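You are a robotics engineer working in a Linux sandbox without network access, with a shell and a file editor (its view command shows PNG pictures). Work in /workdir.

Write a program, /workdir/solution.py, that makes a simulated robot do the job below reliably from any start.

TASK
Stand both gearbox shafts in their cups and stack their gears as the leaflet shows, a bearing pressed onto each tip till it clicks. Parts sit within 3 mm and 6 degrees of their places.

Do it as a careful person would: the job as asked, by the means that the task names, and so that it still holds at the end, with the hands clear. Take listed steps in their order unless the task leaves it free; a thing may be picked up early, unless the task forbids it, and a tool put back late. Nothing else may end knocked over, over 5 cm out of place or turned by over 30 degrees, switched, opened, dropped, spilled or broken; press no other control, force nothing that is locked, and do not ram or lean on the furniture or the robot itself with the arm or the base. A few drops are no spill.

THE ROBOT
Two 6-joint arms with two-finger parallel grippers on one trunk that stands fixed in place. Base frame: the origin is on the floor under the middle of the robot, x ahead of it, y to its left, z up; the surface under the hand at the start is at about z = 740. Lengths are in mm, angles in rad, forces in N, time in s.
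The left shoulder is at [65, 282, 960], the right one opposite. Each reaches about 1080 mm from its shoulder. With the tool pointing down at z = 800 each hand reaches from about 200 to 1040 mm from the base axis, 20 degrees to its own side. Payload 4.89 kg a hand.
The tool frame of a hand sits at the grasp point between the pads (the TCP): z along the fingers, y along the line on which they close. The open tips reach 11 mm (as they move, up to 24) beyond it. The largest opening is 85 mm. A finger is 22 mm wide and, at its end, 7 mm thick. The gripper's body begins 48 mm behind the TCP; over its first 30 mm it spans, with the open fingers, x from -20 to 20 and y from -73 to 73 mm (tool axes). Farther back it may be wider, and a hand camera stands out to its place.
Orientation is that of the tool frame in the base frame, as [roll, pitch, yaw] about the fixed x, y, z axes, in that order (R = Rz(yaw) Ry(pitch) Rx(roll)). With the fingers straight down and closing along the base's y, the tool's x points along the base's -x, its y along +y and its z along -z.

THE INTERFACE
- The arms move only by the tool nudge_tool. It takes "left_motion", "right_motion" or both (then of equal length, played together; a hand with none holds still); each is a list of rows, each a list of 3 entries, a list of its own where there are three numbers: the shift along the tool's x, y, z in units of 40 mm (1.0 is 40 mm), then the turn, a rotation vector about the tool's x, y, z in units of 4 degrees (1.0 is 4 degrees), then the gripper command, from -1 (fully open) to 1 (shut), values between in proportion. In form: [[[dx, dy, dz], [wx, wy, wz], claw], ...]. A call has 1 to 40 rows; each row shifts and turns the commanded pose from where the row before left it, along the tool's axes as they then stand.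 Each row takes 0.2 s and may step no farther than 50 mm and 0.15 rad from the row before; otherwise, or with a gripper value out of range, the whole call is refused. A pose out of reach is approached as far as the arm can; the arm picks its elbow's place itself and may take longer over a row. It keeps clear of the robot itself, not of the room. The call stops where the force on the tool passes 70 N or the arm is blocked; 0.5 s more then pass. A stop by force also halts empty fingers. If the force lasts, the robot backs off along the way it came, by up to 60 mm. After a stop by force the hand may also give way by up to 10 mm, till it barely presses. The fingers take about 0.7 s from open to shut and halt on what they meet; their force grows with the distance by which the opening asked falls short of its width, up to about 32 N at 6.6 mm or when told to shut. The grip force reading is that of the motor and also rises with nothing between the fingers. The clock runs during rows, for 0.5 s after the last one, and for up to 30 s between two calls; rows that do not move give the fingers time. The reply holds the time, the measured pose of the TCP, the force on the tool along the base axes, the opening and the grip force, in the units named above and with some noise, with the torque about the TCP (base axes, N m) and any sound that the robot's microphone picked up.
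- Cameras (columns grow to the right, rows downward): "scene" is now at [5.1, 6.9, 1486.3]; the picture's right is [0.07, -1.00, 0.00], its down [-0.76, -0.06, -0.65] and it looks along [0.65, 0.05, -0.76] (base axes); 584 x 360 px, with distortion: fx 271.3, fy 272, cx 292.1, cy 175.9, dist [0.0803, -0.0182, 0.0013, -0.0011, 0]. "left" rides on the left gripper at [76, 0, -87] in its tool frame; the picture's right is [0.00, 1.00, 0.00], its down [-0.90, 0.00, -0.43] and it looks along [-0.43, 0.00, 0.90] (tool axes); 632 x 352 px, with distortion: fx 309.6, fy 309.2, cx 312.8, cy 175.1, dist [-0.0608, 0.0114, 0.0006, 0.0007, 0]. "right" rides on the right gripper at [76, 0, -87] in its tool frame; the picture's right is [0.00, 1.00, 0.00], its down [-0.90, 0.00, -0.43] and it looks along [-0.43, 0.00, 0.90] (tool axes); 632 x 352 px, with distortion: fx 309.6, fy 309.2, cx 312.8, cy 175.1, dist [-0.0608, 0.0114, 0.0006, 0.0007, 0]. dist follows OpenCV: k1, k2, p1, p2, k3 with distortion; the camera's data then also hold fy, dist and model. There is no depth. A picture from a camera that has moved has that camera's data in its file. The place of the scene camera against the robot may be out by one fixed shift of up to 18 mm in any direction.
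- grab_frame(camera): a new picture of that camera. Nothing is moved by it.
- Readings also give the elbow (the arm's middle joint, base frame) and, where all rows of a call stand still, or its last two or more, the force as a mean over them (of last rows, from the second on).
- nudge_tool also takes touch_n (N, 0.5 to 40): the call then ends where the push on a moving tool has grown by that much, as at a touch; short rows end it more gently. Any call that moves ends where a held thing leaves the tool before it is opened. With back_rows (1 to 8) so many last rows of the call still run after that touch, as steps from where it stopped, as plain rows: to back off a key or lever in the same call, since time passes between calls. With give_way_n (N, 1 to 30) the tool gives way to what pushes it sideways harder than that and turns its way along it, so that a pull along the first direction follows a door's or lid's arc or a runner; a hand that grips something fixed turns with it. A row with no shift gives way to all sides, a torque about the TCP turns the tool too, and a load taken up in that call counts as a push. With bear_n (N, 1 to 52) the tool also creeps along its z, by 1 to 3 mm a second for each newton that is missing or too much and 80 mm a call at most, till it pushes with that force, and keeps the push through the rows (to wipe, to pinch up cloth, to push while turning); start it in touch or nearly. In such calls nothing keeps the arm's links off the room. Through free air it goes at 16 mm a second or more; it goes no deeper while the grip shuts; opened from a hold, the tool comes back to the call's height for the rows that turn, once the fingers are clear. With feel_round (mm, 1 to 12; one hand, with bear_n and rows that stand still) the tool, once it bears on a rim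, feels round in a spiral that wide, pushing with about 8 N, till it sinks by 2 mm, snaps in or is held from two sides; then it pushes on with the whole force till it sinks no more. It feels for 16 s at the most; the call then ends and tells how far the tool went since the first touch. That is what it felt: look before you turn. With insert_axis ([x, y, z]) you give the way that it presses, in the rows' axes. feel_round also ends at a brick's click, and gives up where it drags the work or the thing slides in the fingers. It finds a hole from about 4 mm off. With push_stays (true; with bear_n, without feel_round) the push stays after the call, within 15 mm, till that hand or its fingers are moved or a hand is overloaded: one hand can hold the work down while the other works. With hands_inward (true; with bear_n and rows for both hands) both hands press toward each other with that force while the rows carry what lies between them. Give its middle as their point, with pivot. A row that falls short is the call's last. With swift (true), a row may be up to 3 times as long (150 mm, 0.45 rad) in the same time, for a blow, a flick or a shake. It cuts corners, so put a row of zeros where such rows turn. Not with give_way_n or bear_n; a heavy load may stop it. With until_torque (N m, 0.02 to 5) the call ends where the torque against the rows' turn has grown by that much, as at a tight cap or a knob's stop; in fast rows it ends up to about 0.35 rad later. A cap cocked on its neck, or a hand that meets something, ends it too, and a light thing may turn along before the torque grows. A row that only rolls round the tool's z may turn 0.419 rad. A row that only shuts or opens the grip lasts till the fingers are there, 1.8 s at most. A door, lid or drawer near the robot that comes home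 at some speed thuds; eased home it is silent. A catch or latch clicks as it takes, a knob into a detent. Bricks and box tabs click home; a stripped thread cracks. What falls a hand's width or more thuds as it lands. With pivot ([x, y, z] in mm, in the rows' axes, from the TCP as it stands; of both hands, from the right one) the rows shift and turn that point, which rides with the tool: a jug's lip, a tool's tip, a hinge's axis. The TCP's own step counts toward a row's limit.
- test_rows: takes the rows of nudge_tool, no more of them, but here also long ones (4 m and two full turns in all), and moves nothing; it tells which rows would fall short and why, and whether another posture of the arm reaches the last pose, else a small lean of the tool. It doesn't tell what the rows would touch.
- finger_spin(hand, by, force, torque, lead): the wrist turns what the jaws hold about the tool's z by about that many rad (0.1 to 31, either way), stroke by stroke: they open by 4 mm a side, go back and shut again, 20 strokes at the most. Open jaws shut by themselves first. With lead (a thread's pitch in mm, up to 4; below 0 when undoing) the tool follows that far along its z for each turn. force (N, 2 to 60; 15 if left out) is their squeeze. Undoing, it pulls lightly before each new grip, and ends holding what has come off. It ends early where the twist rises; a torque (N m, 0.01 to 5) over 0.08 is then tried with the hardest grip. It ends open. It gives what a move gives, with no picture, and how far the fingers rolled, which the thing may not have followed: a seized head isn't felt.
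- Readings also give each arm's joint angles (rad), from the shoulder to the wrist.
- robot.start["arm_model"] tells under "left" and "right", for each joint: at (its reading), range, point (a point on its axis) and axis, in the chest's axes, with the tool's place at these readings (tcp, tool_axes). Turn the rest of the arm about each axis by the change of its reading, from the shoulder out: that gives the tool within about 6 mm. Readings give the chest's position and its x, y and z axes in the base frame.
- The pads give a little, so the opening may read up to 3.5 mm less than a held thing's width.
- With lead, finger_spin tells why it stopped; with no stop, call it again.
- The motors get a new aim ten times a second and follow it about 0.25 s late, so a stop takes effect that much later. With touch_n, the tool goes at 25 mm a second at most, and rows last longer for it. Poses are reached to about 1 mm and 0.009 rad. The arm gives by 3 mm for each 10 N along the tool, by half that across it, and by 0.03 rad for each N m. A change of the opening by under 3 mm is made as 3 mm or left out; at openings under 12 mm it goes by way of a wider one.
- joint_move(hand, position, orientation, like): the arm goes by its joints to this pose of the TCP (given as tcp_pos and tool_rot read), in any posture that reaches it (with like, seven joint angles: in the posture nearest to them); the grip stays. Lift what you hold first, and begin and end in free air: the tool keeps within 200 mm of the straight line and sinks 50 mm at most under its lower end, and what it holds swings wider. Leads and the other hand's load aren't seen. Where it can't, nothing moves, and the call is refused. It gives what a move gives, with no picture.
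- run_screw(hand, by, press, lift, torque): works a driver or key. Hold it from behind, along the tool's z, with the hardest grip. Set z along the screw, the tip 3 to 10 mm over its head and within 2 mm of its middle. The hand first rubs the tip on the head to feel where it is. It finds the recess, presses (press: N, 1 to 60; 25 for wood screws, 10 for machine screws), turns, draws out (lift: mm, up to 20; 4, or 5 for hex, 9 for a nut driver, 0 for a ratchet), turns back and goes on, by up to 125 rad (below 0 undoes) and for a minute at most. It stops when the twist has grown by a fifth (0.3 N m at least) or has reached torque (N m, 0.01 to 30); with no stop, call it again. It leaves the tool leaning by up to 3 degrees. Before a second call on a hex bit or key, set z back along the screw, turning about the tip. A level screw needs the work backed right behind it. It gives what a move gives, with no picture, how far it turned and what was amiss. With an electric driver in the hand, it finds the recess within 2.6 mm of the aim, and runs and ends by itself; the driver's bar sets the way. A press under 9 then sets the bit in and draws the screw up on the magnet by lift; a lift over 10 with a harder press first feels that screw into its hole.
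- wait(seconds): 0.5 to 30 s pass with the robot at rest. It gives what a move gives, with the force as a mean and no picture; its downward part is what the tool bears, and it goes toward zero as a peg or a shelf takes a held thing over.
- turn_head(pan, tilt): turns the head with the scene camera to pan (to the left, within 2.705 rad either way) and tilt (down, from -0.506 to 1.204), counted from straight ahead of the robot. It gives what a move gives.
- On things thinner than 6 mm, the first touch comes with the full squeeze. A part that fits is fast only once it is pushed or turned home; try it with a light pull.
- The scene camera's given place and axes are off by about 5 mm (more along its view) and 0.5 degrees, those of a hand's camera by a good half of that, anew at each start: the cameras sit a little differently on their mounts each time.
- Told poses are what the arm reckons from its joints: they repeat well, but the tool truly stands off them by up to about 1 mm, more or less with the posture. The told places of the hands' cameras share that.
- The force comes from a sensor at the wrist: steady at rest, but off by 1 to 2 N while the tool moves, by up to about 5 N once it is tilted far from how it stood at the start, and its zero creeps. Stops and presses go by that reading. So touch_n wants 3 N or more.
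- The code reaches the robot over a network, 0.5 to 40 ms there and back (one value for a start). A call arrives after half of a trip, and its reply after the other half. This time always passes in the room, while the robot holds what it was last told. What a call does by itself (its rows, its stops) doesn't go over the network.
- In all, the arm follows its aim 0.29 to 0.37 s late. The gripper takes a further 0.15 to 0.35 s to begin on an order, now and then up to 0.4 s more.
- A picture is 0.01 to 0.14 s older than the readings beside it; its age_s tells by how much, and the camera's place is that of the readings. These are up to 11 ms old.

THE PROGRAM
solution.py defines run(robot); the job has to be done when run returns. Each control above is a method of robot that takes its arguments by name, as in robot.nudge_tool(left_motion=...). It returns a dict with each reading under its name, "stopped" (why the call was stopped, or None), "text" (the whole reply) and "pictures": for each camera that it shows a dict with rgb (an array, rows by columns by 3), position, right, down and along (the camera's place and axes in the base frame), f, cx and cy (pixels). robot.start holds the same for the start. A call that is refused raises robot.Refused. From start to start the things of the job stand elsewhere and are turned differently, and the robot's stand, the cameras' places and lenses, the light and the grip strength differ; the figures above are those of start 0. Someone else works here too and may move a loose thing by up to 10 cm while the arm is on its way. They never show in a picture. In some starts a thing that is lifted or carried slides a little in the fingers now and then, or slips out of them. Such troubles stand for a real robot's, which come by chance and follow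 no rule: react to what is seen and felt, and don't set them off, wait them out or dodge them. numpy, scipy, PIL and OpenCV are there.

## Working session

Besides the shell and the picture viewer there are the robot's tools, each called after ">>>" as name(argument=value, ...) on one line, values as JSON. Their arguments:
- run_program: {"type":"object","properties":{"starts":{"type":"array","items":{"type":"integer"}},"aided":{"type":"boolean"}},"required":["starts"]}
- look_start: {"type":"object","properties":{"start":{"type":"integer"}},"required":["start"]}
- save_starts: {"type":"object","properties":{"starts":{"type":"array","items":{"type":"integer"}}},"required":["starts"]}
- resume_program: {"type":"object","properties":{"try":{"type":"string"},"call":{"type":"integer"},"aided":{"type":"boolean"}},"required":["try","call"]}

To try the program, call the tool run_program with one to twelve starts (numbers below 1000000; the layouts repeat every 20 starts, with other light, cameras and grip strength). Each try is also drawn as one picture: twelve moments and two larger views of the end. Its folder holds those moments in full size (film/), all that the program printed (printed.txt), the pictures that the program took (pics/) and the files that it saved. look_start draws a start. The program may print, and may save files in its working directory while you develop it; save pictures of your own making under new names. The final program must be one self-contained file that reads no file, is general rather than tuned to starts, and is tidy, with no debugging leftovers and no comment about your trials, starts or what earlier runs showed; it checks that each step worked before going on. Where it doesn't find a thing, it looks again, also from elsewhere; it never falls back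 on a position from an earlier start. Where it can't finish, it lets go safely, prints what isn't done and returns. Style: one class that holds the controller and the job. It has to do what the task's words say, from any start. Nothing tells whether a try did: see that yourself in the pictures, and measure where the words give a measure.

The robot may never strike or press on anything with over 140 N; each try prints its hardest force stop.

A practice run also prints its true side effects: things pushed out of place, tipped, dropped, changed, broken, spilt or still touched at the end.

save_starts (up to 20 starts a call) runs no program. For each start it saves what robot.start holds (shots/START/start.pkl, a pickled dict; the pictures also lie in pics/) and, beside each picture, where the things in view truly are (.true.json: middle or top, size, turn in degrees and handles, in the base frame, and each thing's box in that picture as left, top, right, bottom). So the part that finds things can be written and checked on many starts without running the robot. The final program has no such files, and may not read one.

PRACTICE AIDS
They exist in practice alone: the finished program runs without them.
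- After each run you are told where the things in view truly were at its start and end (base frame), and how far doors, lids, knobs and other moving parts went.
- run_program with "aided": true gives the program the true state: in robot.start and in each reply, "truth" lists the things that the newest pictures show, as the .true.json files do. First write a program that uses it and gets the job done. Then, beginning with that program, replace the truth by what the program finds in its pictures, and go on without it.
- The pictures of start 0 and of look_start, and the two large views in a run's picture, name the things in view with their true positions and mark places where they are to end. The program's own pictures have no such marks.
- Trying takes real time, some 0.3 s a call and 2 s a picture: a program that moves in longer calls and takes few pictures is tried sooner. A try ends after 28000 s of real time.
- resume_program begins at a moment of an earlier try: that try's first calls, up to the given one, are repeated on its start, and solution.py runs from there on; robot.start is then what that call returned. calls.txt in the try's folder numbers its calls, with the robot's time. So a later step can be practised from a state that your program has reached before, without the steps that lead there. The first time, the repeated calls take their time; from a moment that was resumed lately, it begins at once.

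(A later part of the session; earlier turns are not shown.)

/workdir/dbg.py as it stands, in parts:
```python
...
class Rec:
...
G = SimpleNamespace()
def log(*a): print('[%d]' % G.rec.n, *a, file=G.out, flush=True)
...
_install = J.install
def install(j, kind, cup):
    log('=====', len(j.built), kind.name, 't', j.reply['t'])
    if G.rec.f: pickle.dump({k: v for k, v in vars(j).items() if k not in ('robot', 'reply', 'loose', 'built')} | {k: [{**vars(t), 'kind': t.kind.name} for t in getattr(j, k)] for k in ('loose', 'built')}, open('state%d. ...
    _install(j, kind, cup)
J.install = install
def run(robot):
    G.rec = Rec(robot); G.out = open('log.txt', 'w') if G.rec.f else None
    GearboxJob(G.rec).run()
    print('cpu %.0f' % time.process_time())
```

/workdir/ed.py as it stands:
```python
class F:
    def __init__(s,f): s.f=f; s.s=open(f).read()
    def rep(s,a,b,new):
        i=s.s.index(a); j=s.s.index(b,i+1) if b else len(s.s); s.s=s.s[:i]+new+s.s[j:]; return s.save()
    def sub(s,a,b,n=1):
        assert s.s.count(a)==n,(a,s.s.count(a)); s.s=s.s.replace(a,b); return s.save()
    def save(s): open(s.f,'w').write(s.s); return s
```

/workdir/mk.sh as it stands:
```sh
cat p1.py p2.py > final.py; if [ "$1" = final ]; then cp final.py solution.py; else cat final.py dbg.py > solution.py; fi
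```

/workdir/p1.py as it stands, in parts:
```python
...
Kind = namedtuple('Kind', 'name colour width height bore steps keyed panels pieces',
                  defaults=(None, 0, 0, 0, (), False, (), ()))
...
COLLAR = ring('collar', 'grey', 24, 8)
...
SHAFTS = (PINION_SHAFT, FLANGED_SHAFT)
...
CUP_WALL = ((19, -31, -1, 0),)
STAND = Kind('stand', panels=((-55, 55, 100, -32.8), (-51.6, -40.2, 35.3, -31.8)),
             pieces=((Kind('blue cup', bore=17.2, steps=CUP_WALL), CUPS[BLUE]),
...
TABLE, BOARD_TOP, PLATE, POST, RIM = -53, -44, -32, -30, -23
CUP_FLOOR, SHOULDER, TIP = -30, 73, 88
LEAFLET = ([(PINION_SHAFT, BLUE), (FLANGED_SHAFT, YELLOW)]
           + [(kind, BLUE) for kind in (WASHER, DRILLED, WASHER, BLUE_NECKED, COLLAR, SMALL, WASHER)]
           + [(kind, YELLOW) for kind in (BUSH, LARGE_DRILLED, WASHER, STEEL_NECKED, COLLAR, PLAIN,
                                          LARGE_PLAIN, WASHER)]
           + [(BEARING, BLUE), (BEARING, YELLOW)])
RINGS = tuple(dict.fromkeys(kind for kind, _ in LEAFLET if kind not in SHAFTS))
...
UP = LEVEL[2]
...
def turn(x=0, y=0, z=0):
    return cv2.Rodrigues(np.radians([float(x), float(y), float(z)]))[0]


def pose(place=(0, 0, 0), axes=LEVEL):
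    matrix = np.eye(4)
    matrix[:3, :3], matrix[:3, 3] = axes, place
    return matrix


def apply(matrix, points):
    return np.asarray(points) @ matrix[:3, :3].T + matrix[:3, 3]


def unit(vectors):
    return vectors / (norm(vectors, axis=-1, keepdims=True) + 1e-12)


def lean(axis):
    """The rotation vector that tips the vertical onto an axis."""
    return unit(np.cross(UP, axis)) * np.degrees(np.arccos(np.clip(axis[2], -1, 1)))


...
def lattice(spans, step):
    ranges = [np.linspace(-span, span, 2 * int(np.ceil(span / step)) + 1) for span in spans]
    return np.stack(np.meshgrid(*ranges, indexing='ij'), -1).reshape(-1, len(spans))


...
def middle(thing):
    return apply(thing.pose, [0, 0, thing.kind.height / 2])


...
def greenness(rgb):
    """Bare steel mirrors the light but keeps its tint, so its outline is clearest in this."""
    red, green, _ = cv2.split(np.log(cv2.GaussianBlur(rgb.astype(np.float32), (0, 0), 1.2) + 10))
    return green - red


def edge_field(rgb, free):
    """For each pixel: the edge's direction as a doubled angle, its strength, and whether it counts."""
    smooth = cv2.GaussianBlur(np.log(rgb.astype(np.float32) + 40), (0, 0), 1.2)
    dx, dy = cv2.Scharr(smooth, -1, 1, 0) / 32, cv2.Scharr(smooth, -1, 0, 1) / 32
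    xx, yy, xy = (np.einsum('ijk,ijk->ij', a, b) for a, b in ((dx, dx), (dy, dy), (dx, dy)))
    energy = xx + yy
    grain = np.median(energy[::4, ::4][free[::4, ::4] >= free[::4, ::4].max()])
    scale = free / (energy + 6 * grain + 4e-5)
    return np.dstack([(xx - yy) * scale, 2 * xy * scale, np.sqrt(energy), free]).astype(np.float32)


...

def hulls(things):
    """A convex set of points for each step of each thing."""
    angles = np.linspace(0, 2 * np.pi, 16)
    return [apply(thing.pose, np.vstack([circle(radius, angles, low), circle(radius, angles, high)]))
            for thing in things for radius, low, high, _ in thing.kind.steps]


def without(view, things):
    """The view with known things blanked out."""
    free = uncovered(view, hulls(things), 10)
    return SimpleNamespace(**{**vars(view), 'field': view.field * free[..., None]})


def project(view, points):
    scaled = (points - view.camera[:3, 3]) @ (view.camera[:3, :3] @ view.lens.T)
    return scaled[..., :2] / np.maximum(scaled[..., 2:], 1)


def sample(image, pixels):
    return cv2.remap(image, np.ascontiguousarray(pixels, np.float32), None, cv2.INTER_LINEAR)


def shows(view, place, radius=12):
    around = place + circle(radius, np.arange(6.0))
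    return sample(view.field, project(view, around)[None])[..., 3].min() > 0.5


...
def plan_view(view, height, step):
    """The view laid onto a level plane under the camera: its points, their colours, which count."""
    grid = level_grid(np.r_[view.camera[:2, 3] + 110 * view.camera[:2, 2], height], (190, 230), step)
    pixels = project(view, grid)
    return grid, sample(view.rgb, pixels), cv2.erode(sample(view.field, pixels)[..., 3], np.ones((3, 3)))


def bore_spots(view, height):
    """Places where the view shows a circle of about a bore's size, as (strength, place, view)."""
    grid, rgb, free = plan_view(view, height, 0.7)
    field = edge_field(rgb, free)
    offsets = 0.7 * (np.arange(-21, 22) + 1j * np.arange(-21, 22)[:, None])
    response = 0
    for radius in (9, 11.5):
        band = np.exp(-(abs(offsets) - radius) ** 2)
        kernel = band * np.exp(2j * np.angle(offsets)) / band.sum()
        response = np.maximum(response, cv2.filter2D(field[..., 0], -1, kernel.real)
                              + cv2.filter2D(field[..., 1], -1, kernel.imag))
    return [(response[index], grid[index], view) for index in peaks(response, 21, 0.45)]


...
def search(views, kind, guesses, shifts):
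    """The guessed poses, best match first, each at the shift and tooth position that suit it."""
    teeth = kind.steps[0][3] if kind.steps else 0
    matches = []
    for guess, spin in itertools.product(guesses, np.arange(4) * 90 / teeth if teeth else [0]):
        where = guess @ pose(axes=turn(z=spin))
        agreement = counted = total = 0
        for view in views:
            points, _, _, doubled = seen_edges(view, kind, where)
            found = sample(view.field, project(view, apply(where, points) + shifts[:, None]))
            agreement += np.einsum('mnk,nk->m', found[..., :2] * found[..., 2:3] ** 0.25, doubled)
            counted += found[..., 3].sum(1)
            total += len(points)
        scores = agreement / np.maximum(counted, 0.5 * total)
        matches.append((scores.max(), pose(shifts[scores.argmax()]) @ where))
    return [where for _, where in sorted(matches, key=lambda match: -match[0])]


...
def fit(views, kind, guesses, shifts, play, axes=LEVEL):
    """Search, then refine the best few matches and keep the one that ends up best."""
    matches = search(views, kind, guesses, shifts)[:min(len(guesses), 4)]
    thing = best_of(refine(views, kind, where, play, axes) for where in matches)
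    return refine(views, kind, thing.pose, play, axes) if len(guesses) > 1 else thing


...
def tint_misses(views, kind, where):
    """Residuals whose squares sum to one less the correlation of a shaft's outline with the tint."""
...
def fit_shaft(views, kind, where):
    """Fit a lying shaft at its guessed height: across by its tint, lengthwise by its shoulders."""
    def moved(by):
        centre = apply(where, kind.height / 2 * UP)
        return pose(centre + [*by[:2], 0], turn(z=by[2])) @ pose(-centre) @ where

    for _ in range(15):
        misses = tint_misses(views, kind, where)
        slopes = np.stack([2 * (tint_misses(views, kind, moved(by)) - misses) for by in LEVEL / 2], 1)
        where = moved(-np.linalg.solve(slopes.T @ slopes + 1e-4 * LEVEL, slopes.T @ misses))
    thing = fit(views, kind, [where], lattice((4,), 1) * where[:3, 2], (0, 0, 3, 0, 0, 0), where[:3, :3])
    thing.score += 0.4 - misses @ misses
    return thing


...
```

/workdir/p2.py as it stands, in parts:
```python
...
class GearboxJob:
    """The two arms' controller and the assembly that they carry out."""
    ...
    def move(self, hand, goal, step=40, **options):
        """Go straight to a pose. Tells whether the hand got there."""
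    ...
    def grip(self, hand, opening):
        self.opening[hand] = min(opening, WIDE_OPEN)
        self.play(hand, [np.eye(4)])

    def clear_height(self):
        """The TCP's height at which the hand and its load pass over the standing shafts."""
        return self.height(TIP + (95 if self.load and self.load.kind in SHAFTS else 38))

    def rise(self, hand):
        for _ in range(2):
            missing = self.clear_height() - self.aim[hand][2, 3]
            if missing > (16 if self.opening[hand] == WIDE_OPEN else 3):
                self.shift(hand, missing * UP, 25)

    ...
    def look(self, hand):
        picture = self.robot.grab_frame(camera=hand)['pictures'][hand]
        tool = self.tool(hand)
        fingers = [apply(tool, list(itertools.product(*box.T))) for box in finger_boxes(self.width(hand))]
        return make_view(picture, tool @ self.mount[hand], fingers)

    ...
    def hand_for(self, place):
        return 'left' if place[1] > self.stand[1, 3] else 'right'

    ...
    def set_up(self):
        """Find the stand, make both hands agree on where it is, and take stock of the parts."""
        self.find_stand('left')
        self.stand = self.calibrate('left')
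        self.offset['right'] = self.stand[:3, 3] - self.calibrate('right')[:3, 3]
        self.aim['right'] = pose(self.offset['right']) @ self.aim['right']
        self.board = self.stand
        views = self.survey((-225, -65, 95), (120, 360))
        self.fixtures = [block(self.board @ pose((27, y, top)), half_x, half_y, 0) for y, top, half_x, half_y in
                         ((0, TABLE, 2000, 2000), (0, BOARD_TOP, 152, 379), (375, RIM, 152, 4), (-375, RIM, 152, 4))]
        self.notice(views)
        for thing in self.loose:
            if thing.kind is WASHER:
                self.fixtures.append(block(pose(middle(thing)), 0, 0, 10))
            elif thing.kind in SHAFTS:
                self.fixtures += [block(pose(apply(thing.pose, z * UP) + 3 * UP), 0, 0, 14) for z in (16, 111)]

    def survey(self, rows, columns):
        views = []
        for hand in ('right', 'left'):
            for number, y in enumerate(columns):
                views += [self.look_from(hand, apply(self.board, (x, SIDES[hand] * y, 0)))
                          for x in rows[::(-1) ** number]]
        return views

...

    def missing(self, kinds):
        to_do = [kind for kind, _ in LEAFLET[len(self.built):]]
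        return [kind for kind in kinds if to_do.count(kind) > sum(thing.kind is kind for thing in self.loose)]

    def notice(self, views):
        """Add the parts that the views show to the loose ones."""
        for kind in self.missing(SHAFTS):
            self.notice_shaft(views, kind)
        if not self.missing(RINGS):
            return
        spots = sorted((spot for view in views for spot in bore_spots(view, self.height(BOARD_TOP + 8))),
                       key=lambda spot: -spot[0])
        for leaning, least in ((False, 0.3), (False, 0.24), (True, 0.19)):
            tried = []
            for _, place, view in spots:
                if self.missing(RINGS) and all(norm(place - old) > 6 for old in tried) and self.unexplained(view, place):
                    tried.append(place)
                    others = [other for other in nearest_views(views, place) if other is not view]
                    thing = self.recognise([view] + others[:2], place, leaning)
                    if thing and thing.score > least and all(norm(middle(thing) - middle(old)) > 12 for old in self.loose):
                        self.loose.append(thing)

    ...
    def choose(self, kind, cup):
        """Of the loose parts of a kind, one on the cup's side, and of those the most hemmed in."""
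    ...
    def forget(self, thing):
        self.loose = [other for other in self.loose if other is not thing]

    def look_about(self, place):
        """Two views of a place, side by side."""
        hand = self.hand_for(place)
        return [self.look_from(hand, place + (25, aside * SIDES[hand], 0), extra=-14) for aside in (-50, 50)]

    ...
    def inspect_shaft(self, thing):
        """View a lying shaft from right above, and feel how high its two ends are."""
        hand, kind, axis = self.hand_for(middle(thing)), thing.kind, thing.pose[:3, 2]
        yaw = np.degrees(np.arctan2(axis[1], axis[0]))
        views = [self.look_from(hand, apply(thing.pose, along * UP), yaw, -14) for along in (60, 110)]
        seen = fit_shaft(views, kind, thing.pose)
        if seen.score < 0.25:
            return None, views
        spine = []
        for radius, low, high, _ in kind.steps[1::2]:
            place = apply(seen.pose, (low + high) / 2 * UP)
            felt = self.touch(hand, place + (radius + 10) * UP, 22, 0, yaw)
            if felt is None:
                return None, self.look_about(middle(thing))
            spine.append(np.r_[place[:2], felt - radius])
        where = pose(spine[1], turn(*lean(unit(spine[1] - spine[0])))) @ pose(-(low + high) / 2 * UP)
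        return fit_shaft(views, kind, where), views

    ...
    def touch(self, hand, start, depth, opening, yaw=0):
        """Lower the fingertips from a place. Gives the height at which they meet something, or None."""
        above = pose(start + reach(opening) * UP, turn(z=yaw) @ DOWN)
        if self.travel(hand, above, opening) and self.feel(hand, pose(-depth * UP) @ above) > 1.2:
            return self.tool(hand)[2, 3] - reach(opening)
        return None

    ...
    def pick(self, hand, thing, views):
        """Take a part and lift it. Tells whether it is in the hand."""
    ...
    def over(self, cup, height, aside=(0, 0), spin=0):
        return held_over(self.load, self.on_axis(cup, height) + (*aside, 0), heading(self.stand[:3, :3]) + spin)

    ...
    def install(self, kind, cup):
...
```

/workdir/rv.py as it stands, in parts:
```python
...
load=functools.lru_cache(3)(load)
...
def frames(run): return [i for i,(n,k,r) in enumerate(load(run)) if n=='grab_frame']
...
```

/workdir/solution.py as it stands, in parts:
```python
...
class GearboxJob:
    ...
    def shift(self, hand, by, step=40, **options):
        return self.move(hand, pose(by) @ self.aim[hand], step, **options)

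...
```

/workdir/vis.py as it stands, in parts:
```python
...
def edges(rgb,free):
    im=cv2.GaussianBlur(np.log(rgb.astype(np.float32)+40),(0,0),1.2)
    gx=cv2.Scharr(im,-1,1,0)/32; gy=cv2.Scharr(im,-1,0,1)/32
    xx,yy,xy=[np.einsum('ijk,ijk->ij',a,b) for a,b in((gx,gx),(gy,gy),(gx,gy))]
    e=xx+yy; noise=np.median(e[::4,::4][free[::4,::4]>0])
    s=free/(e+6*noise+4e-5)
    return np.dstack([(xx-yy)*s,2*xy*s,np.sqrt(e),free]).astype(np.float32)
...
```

View /workdir/v/a.png

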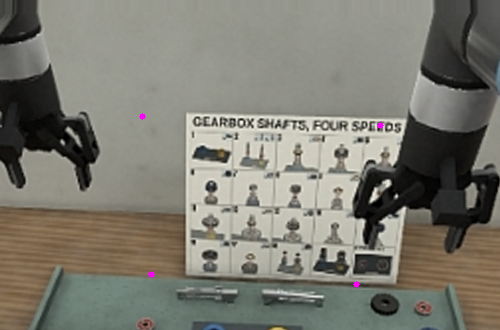

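```bash
cd /workdir
python - <<'E'
from ed import F
f=F('p1.py')
f.rep("def edge_field(rgb, free):","def hulls(things)",'''def gradients(rgb):
    smooth = cv2.GaussianBlur(np.log(rgb.astype(np.float32) + 40), (0, 0), 1.2)
    dx, dy = cv2.Scharr(smooth, -1, 1, 0) / 32, cv2.Scharr(smooth, -1, 0, 1) / 32
    return [np.einsum('ijk,ijk->ij', a, b) for a, b in ((dx, dx), (dy, dy), (dx, dy))]


def grain_of(rgb, free):
    xx, yy, _ = gradients(rgb)
    return np.median((xx + yy)[::4, ::4][free[::4, ::4] >= free[::4, ::4].max()])


def edge_field(rgb, free, grain):
    """For each pixel: the edge's direction as a doubled angle, its strength, and whether it counts."""
    xx, yy, xy = gradients(rgb)
    scale = free / (xx + yy + 6 * grain + 4e-5)
    return np.dstack([(xx - yy) * scale, 2 * xy * scale, np.sqrt(xx + yy), free]).astype(np.float32)


def make_view(picture, camera, hidden=()):
    """A picture without distortion, at twice its size, less the hulls of the hidden point sets."""
    lens = np.array([[picture['f'], 0, picture['cx']],
                     [0, picture.get('fy', picture['f']), picture['cy']], [0, 0, 1]])
    rows, columns = picture['rgb'].shape[:2]
    view = SimpleNamespace(camera=camera, lens=np.diag([2, 2, 1]) @ lens)
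    maps = cv2.initUndistortRectifyMap(lens, np.array(picture.get('dist', np.zeros(5)), float), None,
                                       view.lens, (2 * columns, 2 * rows), cv2.CV_32FC1)
    view.rgb = cv2.remap(np.ascontiguousarray(picture['rgb']), *maps, cv2.INTER_CUBIC,
                         borderMode=cv2.BORDER_REPLICATE)
    view.free = uncovered(view, hidden)
    view.grain = grain_of(view.rgb[:rows], view.free[:rows])
    return view


def close_up(view, place, radius):
    """The part of a view around a place, with its edges."""
    pixels, size = project(view, place + radius * lattice((1, 1, 1), 1)), np.array(view.free.shape[::-1])
    left, top = np.clip(pixels.min(0), 0, size - 8).astype(int)
    right, bottom = np.clip(pixels.max(0), (left + 8, top + 8), size).astype(int)
    rgb, free = view.rgb[top:bottom, left:right], view.free[top:bottom, left:right]
    return SimpleNamespace(camera=view.camera, lens=view.lens - np.outer((left, top, 0), UP),
                           field=edge_field(rgb, free, view.grain), tint=greenness(rgb))


def uncovered(view, point_sets, margin=1):
    free = np.ones(view.rgb.shape[:2], np.uint8)
    for points in point_sets:
        ahead = points[apply(inv(view.camera), points)[:, 2] > 10]
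        if len(ahead):
            hull = cv2.convexHull(project(view, ahead).astype(np.int32))
            cv2.fillConvexPoly(free, hull, 0)
            cv2.polylines(free, [hull], True, 0, margin)
    return free


''')
f.sub('''    free = uncovered(view, hulls(things), 10)
    return SimpleNamespace(**{**vars(view), 'field': view.field * free[..., None]})''','''    return SimpleNamespace(**{**vars(view), 'free': view.free * uncovered(view, hulls(things), 10)})''')
f.sub("sample(view.field, project(view, around)[None])[..., 3].min() > 0.5","sample(view.free, project(view, around)[None]).all()")
f.sub("cv2.erode(sample(view.field, pixels)[..., 3], np.ones((3, 3)))","cv2.erode(sample(view.free, pixels), np.ones((3, 3)))")
f.sub("    field = edge_field(rgb, free)\n","    field = edge_field(rgb, free, grain_of(rgb, free))\n")
f.sub('''    matches = search(views, kind, guesses, shifts)[:min''','''    radius = max(kind.width, kind.height) / 2 + abs(shifts[:, :2]).max() + 10
    views = [close_up(view, apply(guesses[0], kind.height / 2 * UP), radius) for view in views]
    matches = search(views, kind, guesses, shifts)[:min''')
f.sub("STAND = Kind('stand', panels","STAND = Kind('stand', width=200, panels")
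f.sub('''    for _ in range(15):
        misses = tint_misses(views, kind, where)
        slopes = np.stack([2 * (tint_misses(views, kind''','''    near = [close_up(view, apply(where, kind.height / 2 * UP), 85) for view in views]
    for _ in range(15):
        misses = tint_misses(near, kind, where)
        slopes = np.stack([2 * (tint_misses(near, kind''')
f=F('p2.py')
f.sub("(0, BOARD_TOP, 152, 379), (375, RIM, 152, 4), (-375, RIM, 152, 4))","(0, BOARD_TOP, 152, 390), (384, RIM, 152, 6), (-384, RIM, 152, 6))")
f.sub("BOARD_TOP + 8))),\n","BOARD_TOP + 8))\n                        if not self.on_leaflet(spot[1])),\n")
f.sub('''    def missing(self, kinds):''','''    def on_leaflet(self, place):
        x, y, _ = apply(inv(self.board), place)
        return x > 188 and abs(y) < x + 120

    def missing(self, kinds):''')
f.rep("        for radius, low, high, _ in kind.steps[1::2]:","        return fit_shaft(views, kind, where)",'''        for radius, along in ((kind.steps[1][0], kind.steps[1][1]), (kind.width / 2, 85)):
            place = apply(seen.pose, along * UP)
            felt = self.touch(hand, place + 6 * axis + (radius + 16) * UP, 30, 0, yaw)
            if felt is None:
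                return None, self.look_about(middle(thing))
            spine.append(np.r_[place[:2], felt - radius])
        where = pose(spine[1], turn(*lean(unit(spine[1] - spine[0])))) @ pose(-along * UP)
''')
E
cat > scramble.py <<'E'

def scramble(j):
    rng = np.random.default_rng(int(abs(j.reply['left_tcp_pos'][0] * 10 + j.reply['right_tcp_pos'][1] * 1000)))
    j.set_up()
    mode = int(rng.integers(4)); log('MODE', mode)
    def drop(hand, kind, cup):
        a = j.aim[hand]; top = pose((j.clear_height() - a[2, 3]) * UP) @ a
        goal = j.over(cup, 10 if kind in SHAFTS else TIP + 13); goal[2, 3] = top[2, 3]
        u = rng.uniform(0.15, 0.95); tilt = 0
        if rng.random() < 0.2: goal = top
        else:
            j.rise(hand)
            if mode % 2 and kind not in SHAFTS: tilt = rng.uniform(0, 50); goal = goal @ pose(axes=turn(y=tilt))
        play = j.play
        def loose_play(hand, steps, **o):
            k = int(u * max(len(steps) - 2, 1))
            rows = [[(s[:3, 3] / 40).tolist(), (np.degrees(Rotation.from_matrix(s[:3, :3]).as_rotvec()) / 4).tolist(), 1 if i < k else 1 - 2 * (kind.width + 12) / 85] for i, s in enumerate(steps)]
            j.reply = j.robot.nudge_tool(**{hand + '_motion': rows}); return True
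        j.play = loose_play; j.move(hand, goal); del j.play
        j.load = None; j.grip(hand, 85); log('DROP', kind.name, int(tilt))
    todo = list(LEAFLET)
    if mode < 2:
        for kind, cup in todo[:2]: j.install(kind, cup)
        todo = todo[2:]
    else: todo = todo[2:] + todo[:2]
    for kind, cup in todo:
        thing = j.choose(kind, cup)
        if not thing: continue
        j.forget(thing)
        seen, views = j.inspect_shaft(thing) if kind in SHAFTS else (thing, None)
        hand = j.hand_for(middle(thing))
        if seen and j.pick(hand, seen, views): drop(hand, kind, cup)
        j.load = None
    log('SURVEY'); known = {}; look = j.look
    def note(hand):
        v = look(hand); known.update({tuple(t['centre']): t for t in G.rec.truth}); return v
    j.look = note
    j.survey((-225, -65, 95), (120, 360)); done = []
    for t in sorted(known.values(), key=lambda t: -t['centre'][1]):
        c = np.array(t['centre'])
        if 'cloth' not in t['name'] and c[2] > 730 and all(norm(c - d) > 5 for d in done) and not j.on_leaflet(c) and abs(c[2] - 822) > 1:
            done.append(c); j.look_about(c); log('CLOSE', t['name'], c, t['tilt'])
def run(robot):
    G.rec = Rec(robot); G.out = open('log.txt', 'w'); j = GearboxJob(G.rec); su = j.set_up
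    def set_up(): su(); del j.set_up; save_state(j)
    j.set_up = set_up
    scramble(j); finish()
E
python - <<'E'
from ed import F
f=F('dbg.py')
f.sub('''def install(j, kind, cup):
    log('=====', len(j.built), kind.name, 't', j.reply['t'])
''','''def save_state(j):
''').sub("    _install(j, kind, cup)\n",'''def install(j, kind, cup):
    log('=====', len(j.built), kind.name, 't', j.reply['t']); save_state(j); _install(j, kind, cup)
def finish():
    import resource; print('cpu %.0f rss %d' % (time.process_time(), resource.getrusage(0).ru_maxrss / 1e3))
''').sub("    print('cpu %.0f' % time.process_time())","    finish()")
E
sh mk.sh; cat scramble.py >> solution.py; cat > t.py <<'E'
from rv import *
import resource,time
r='018_start16'; load(r); m0=resource.getrusage(0).ru_maxrss
vs=[view(r,c) for c in frames(r)[16:28]]; m1=resource.getrusage(0).ru_maxrss
j=vs[0].job; j.loose=[]; t=time.time(); j.notice(vs)
print(m0/1e3,m1/1e3,resource.getrusage(0).ru_maxrss/1e3,time.time()-t,[(t.kind.name,middle(t),lean(t.pose[:3,2]),t.score) for t in j.loose if t.kind is COLLAR],j.missing(RINGS+SHAFTS))
print(vs[0].truth[0])
E
python t.py
```

```text
139.968 219.212 322.664 35.56611394882202 [('collar', array([ 534.99, -346.08,  752.84]), array([0., 0., 0.]), np.float64(0.6518587942090043)), ('collar', array([502.91,  72.67, 749.96]), array([  1.31, -45.1 ,   0.  ]), np.float64(0.38775446010481385))] []
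{'name': 'pinion shaft', 'centre': [764.0, -38.0, 762.0], 'size': [24.0, 24.0, 118.0], 'yaw': 160.0, 'tilt': 92, 'foot_top_z': [748.0, 777.0]}
```

```bash
cd /workdir && python - <<'E'
from ed import F
f=F('p1.py')
f.sub('''            found = sample(view.field, project(view, apply(where, points) + shifts[:, None]))
            agreement += np.einsum('mnk,nk->m', found[..., :2] * found[..., 2:3] ** 0.25, doubled)
            counted += found[..., 3].sum(1)''','''            found = sample(field, shifted_pixels(view, apply(where, points), shifts))
            agreement += found[..., 0] @ doubled[:, 0] + found[..., 1] @ doubled[:, 1]
            counted += found[..., 2].sum(1)''')
f.sub('''        for view in views:
            points, _, _, doubled''','''        for view, field in zip(views, fields):
            points, _, _, doubled''')
f.sub('''    matches = []
    for guess, spin''','''    fields = [np.dstack([view.field[..., :2] * view.field[..., 2:3] ** 0.25, view.field[..., 3]]) for view in views]
    matches = []
    for guess, spin''')
f.sub('''def sample(image, pixels):''','''def shifted_pixels(view, points, shifts):
    """The points' pixels, in a row for each shift."""
    optics = view.camera[:3, :3] @ view.lens.T
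    u, v, depth = cv2.split(np.float32((points - view.camera[:3, 3]) @ optics) + np.float32(shifts @ optics)[:, None])
    return cv2.merge([u / depth, v / depth])


def sample(image, pixels):''')
E
sh mk.sh; cat scramble.py >> solution.py; python t.py
```

```text
140.336 219.68 323.144 33.21335411071777 [('collar', array([ 534.99, -346.08,  752.84]), array([0., 0., 0.]), np.float64(0.6518587942090043)), ('collar', array([502.91,  72.67, 749.96]), array([  1.31, -45.1 ,   0.  ]), np.float64(0.38775446010481385))] []
{'name': 'pinion shaft', 'centre': [764.0, -38.0, 762.0], 'size': [24.0, 24.0, 118.0], 'yaw': 160.0, 'tilt': 92, 'foot_top_z': [748.0, 777.0]}
```

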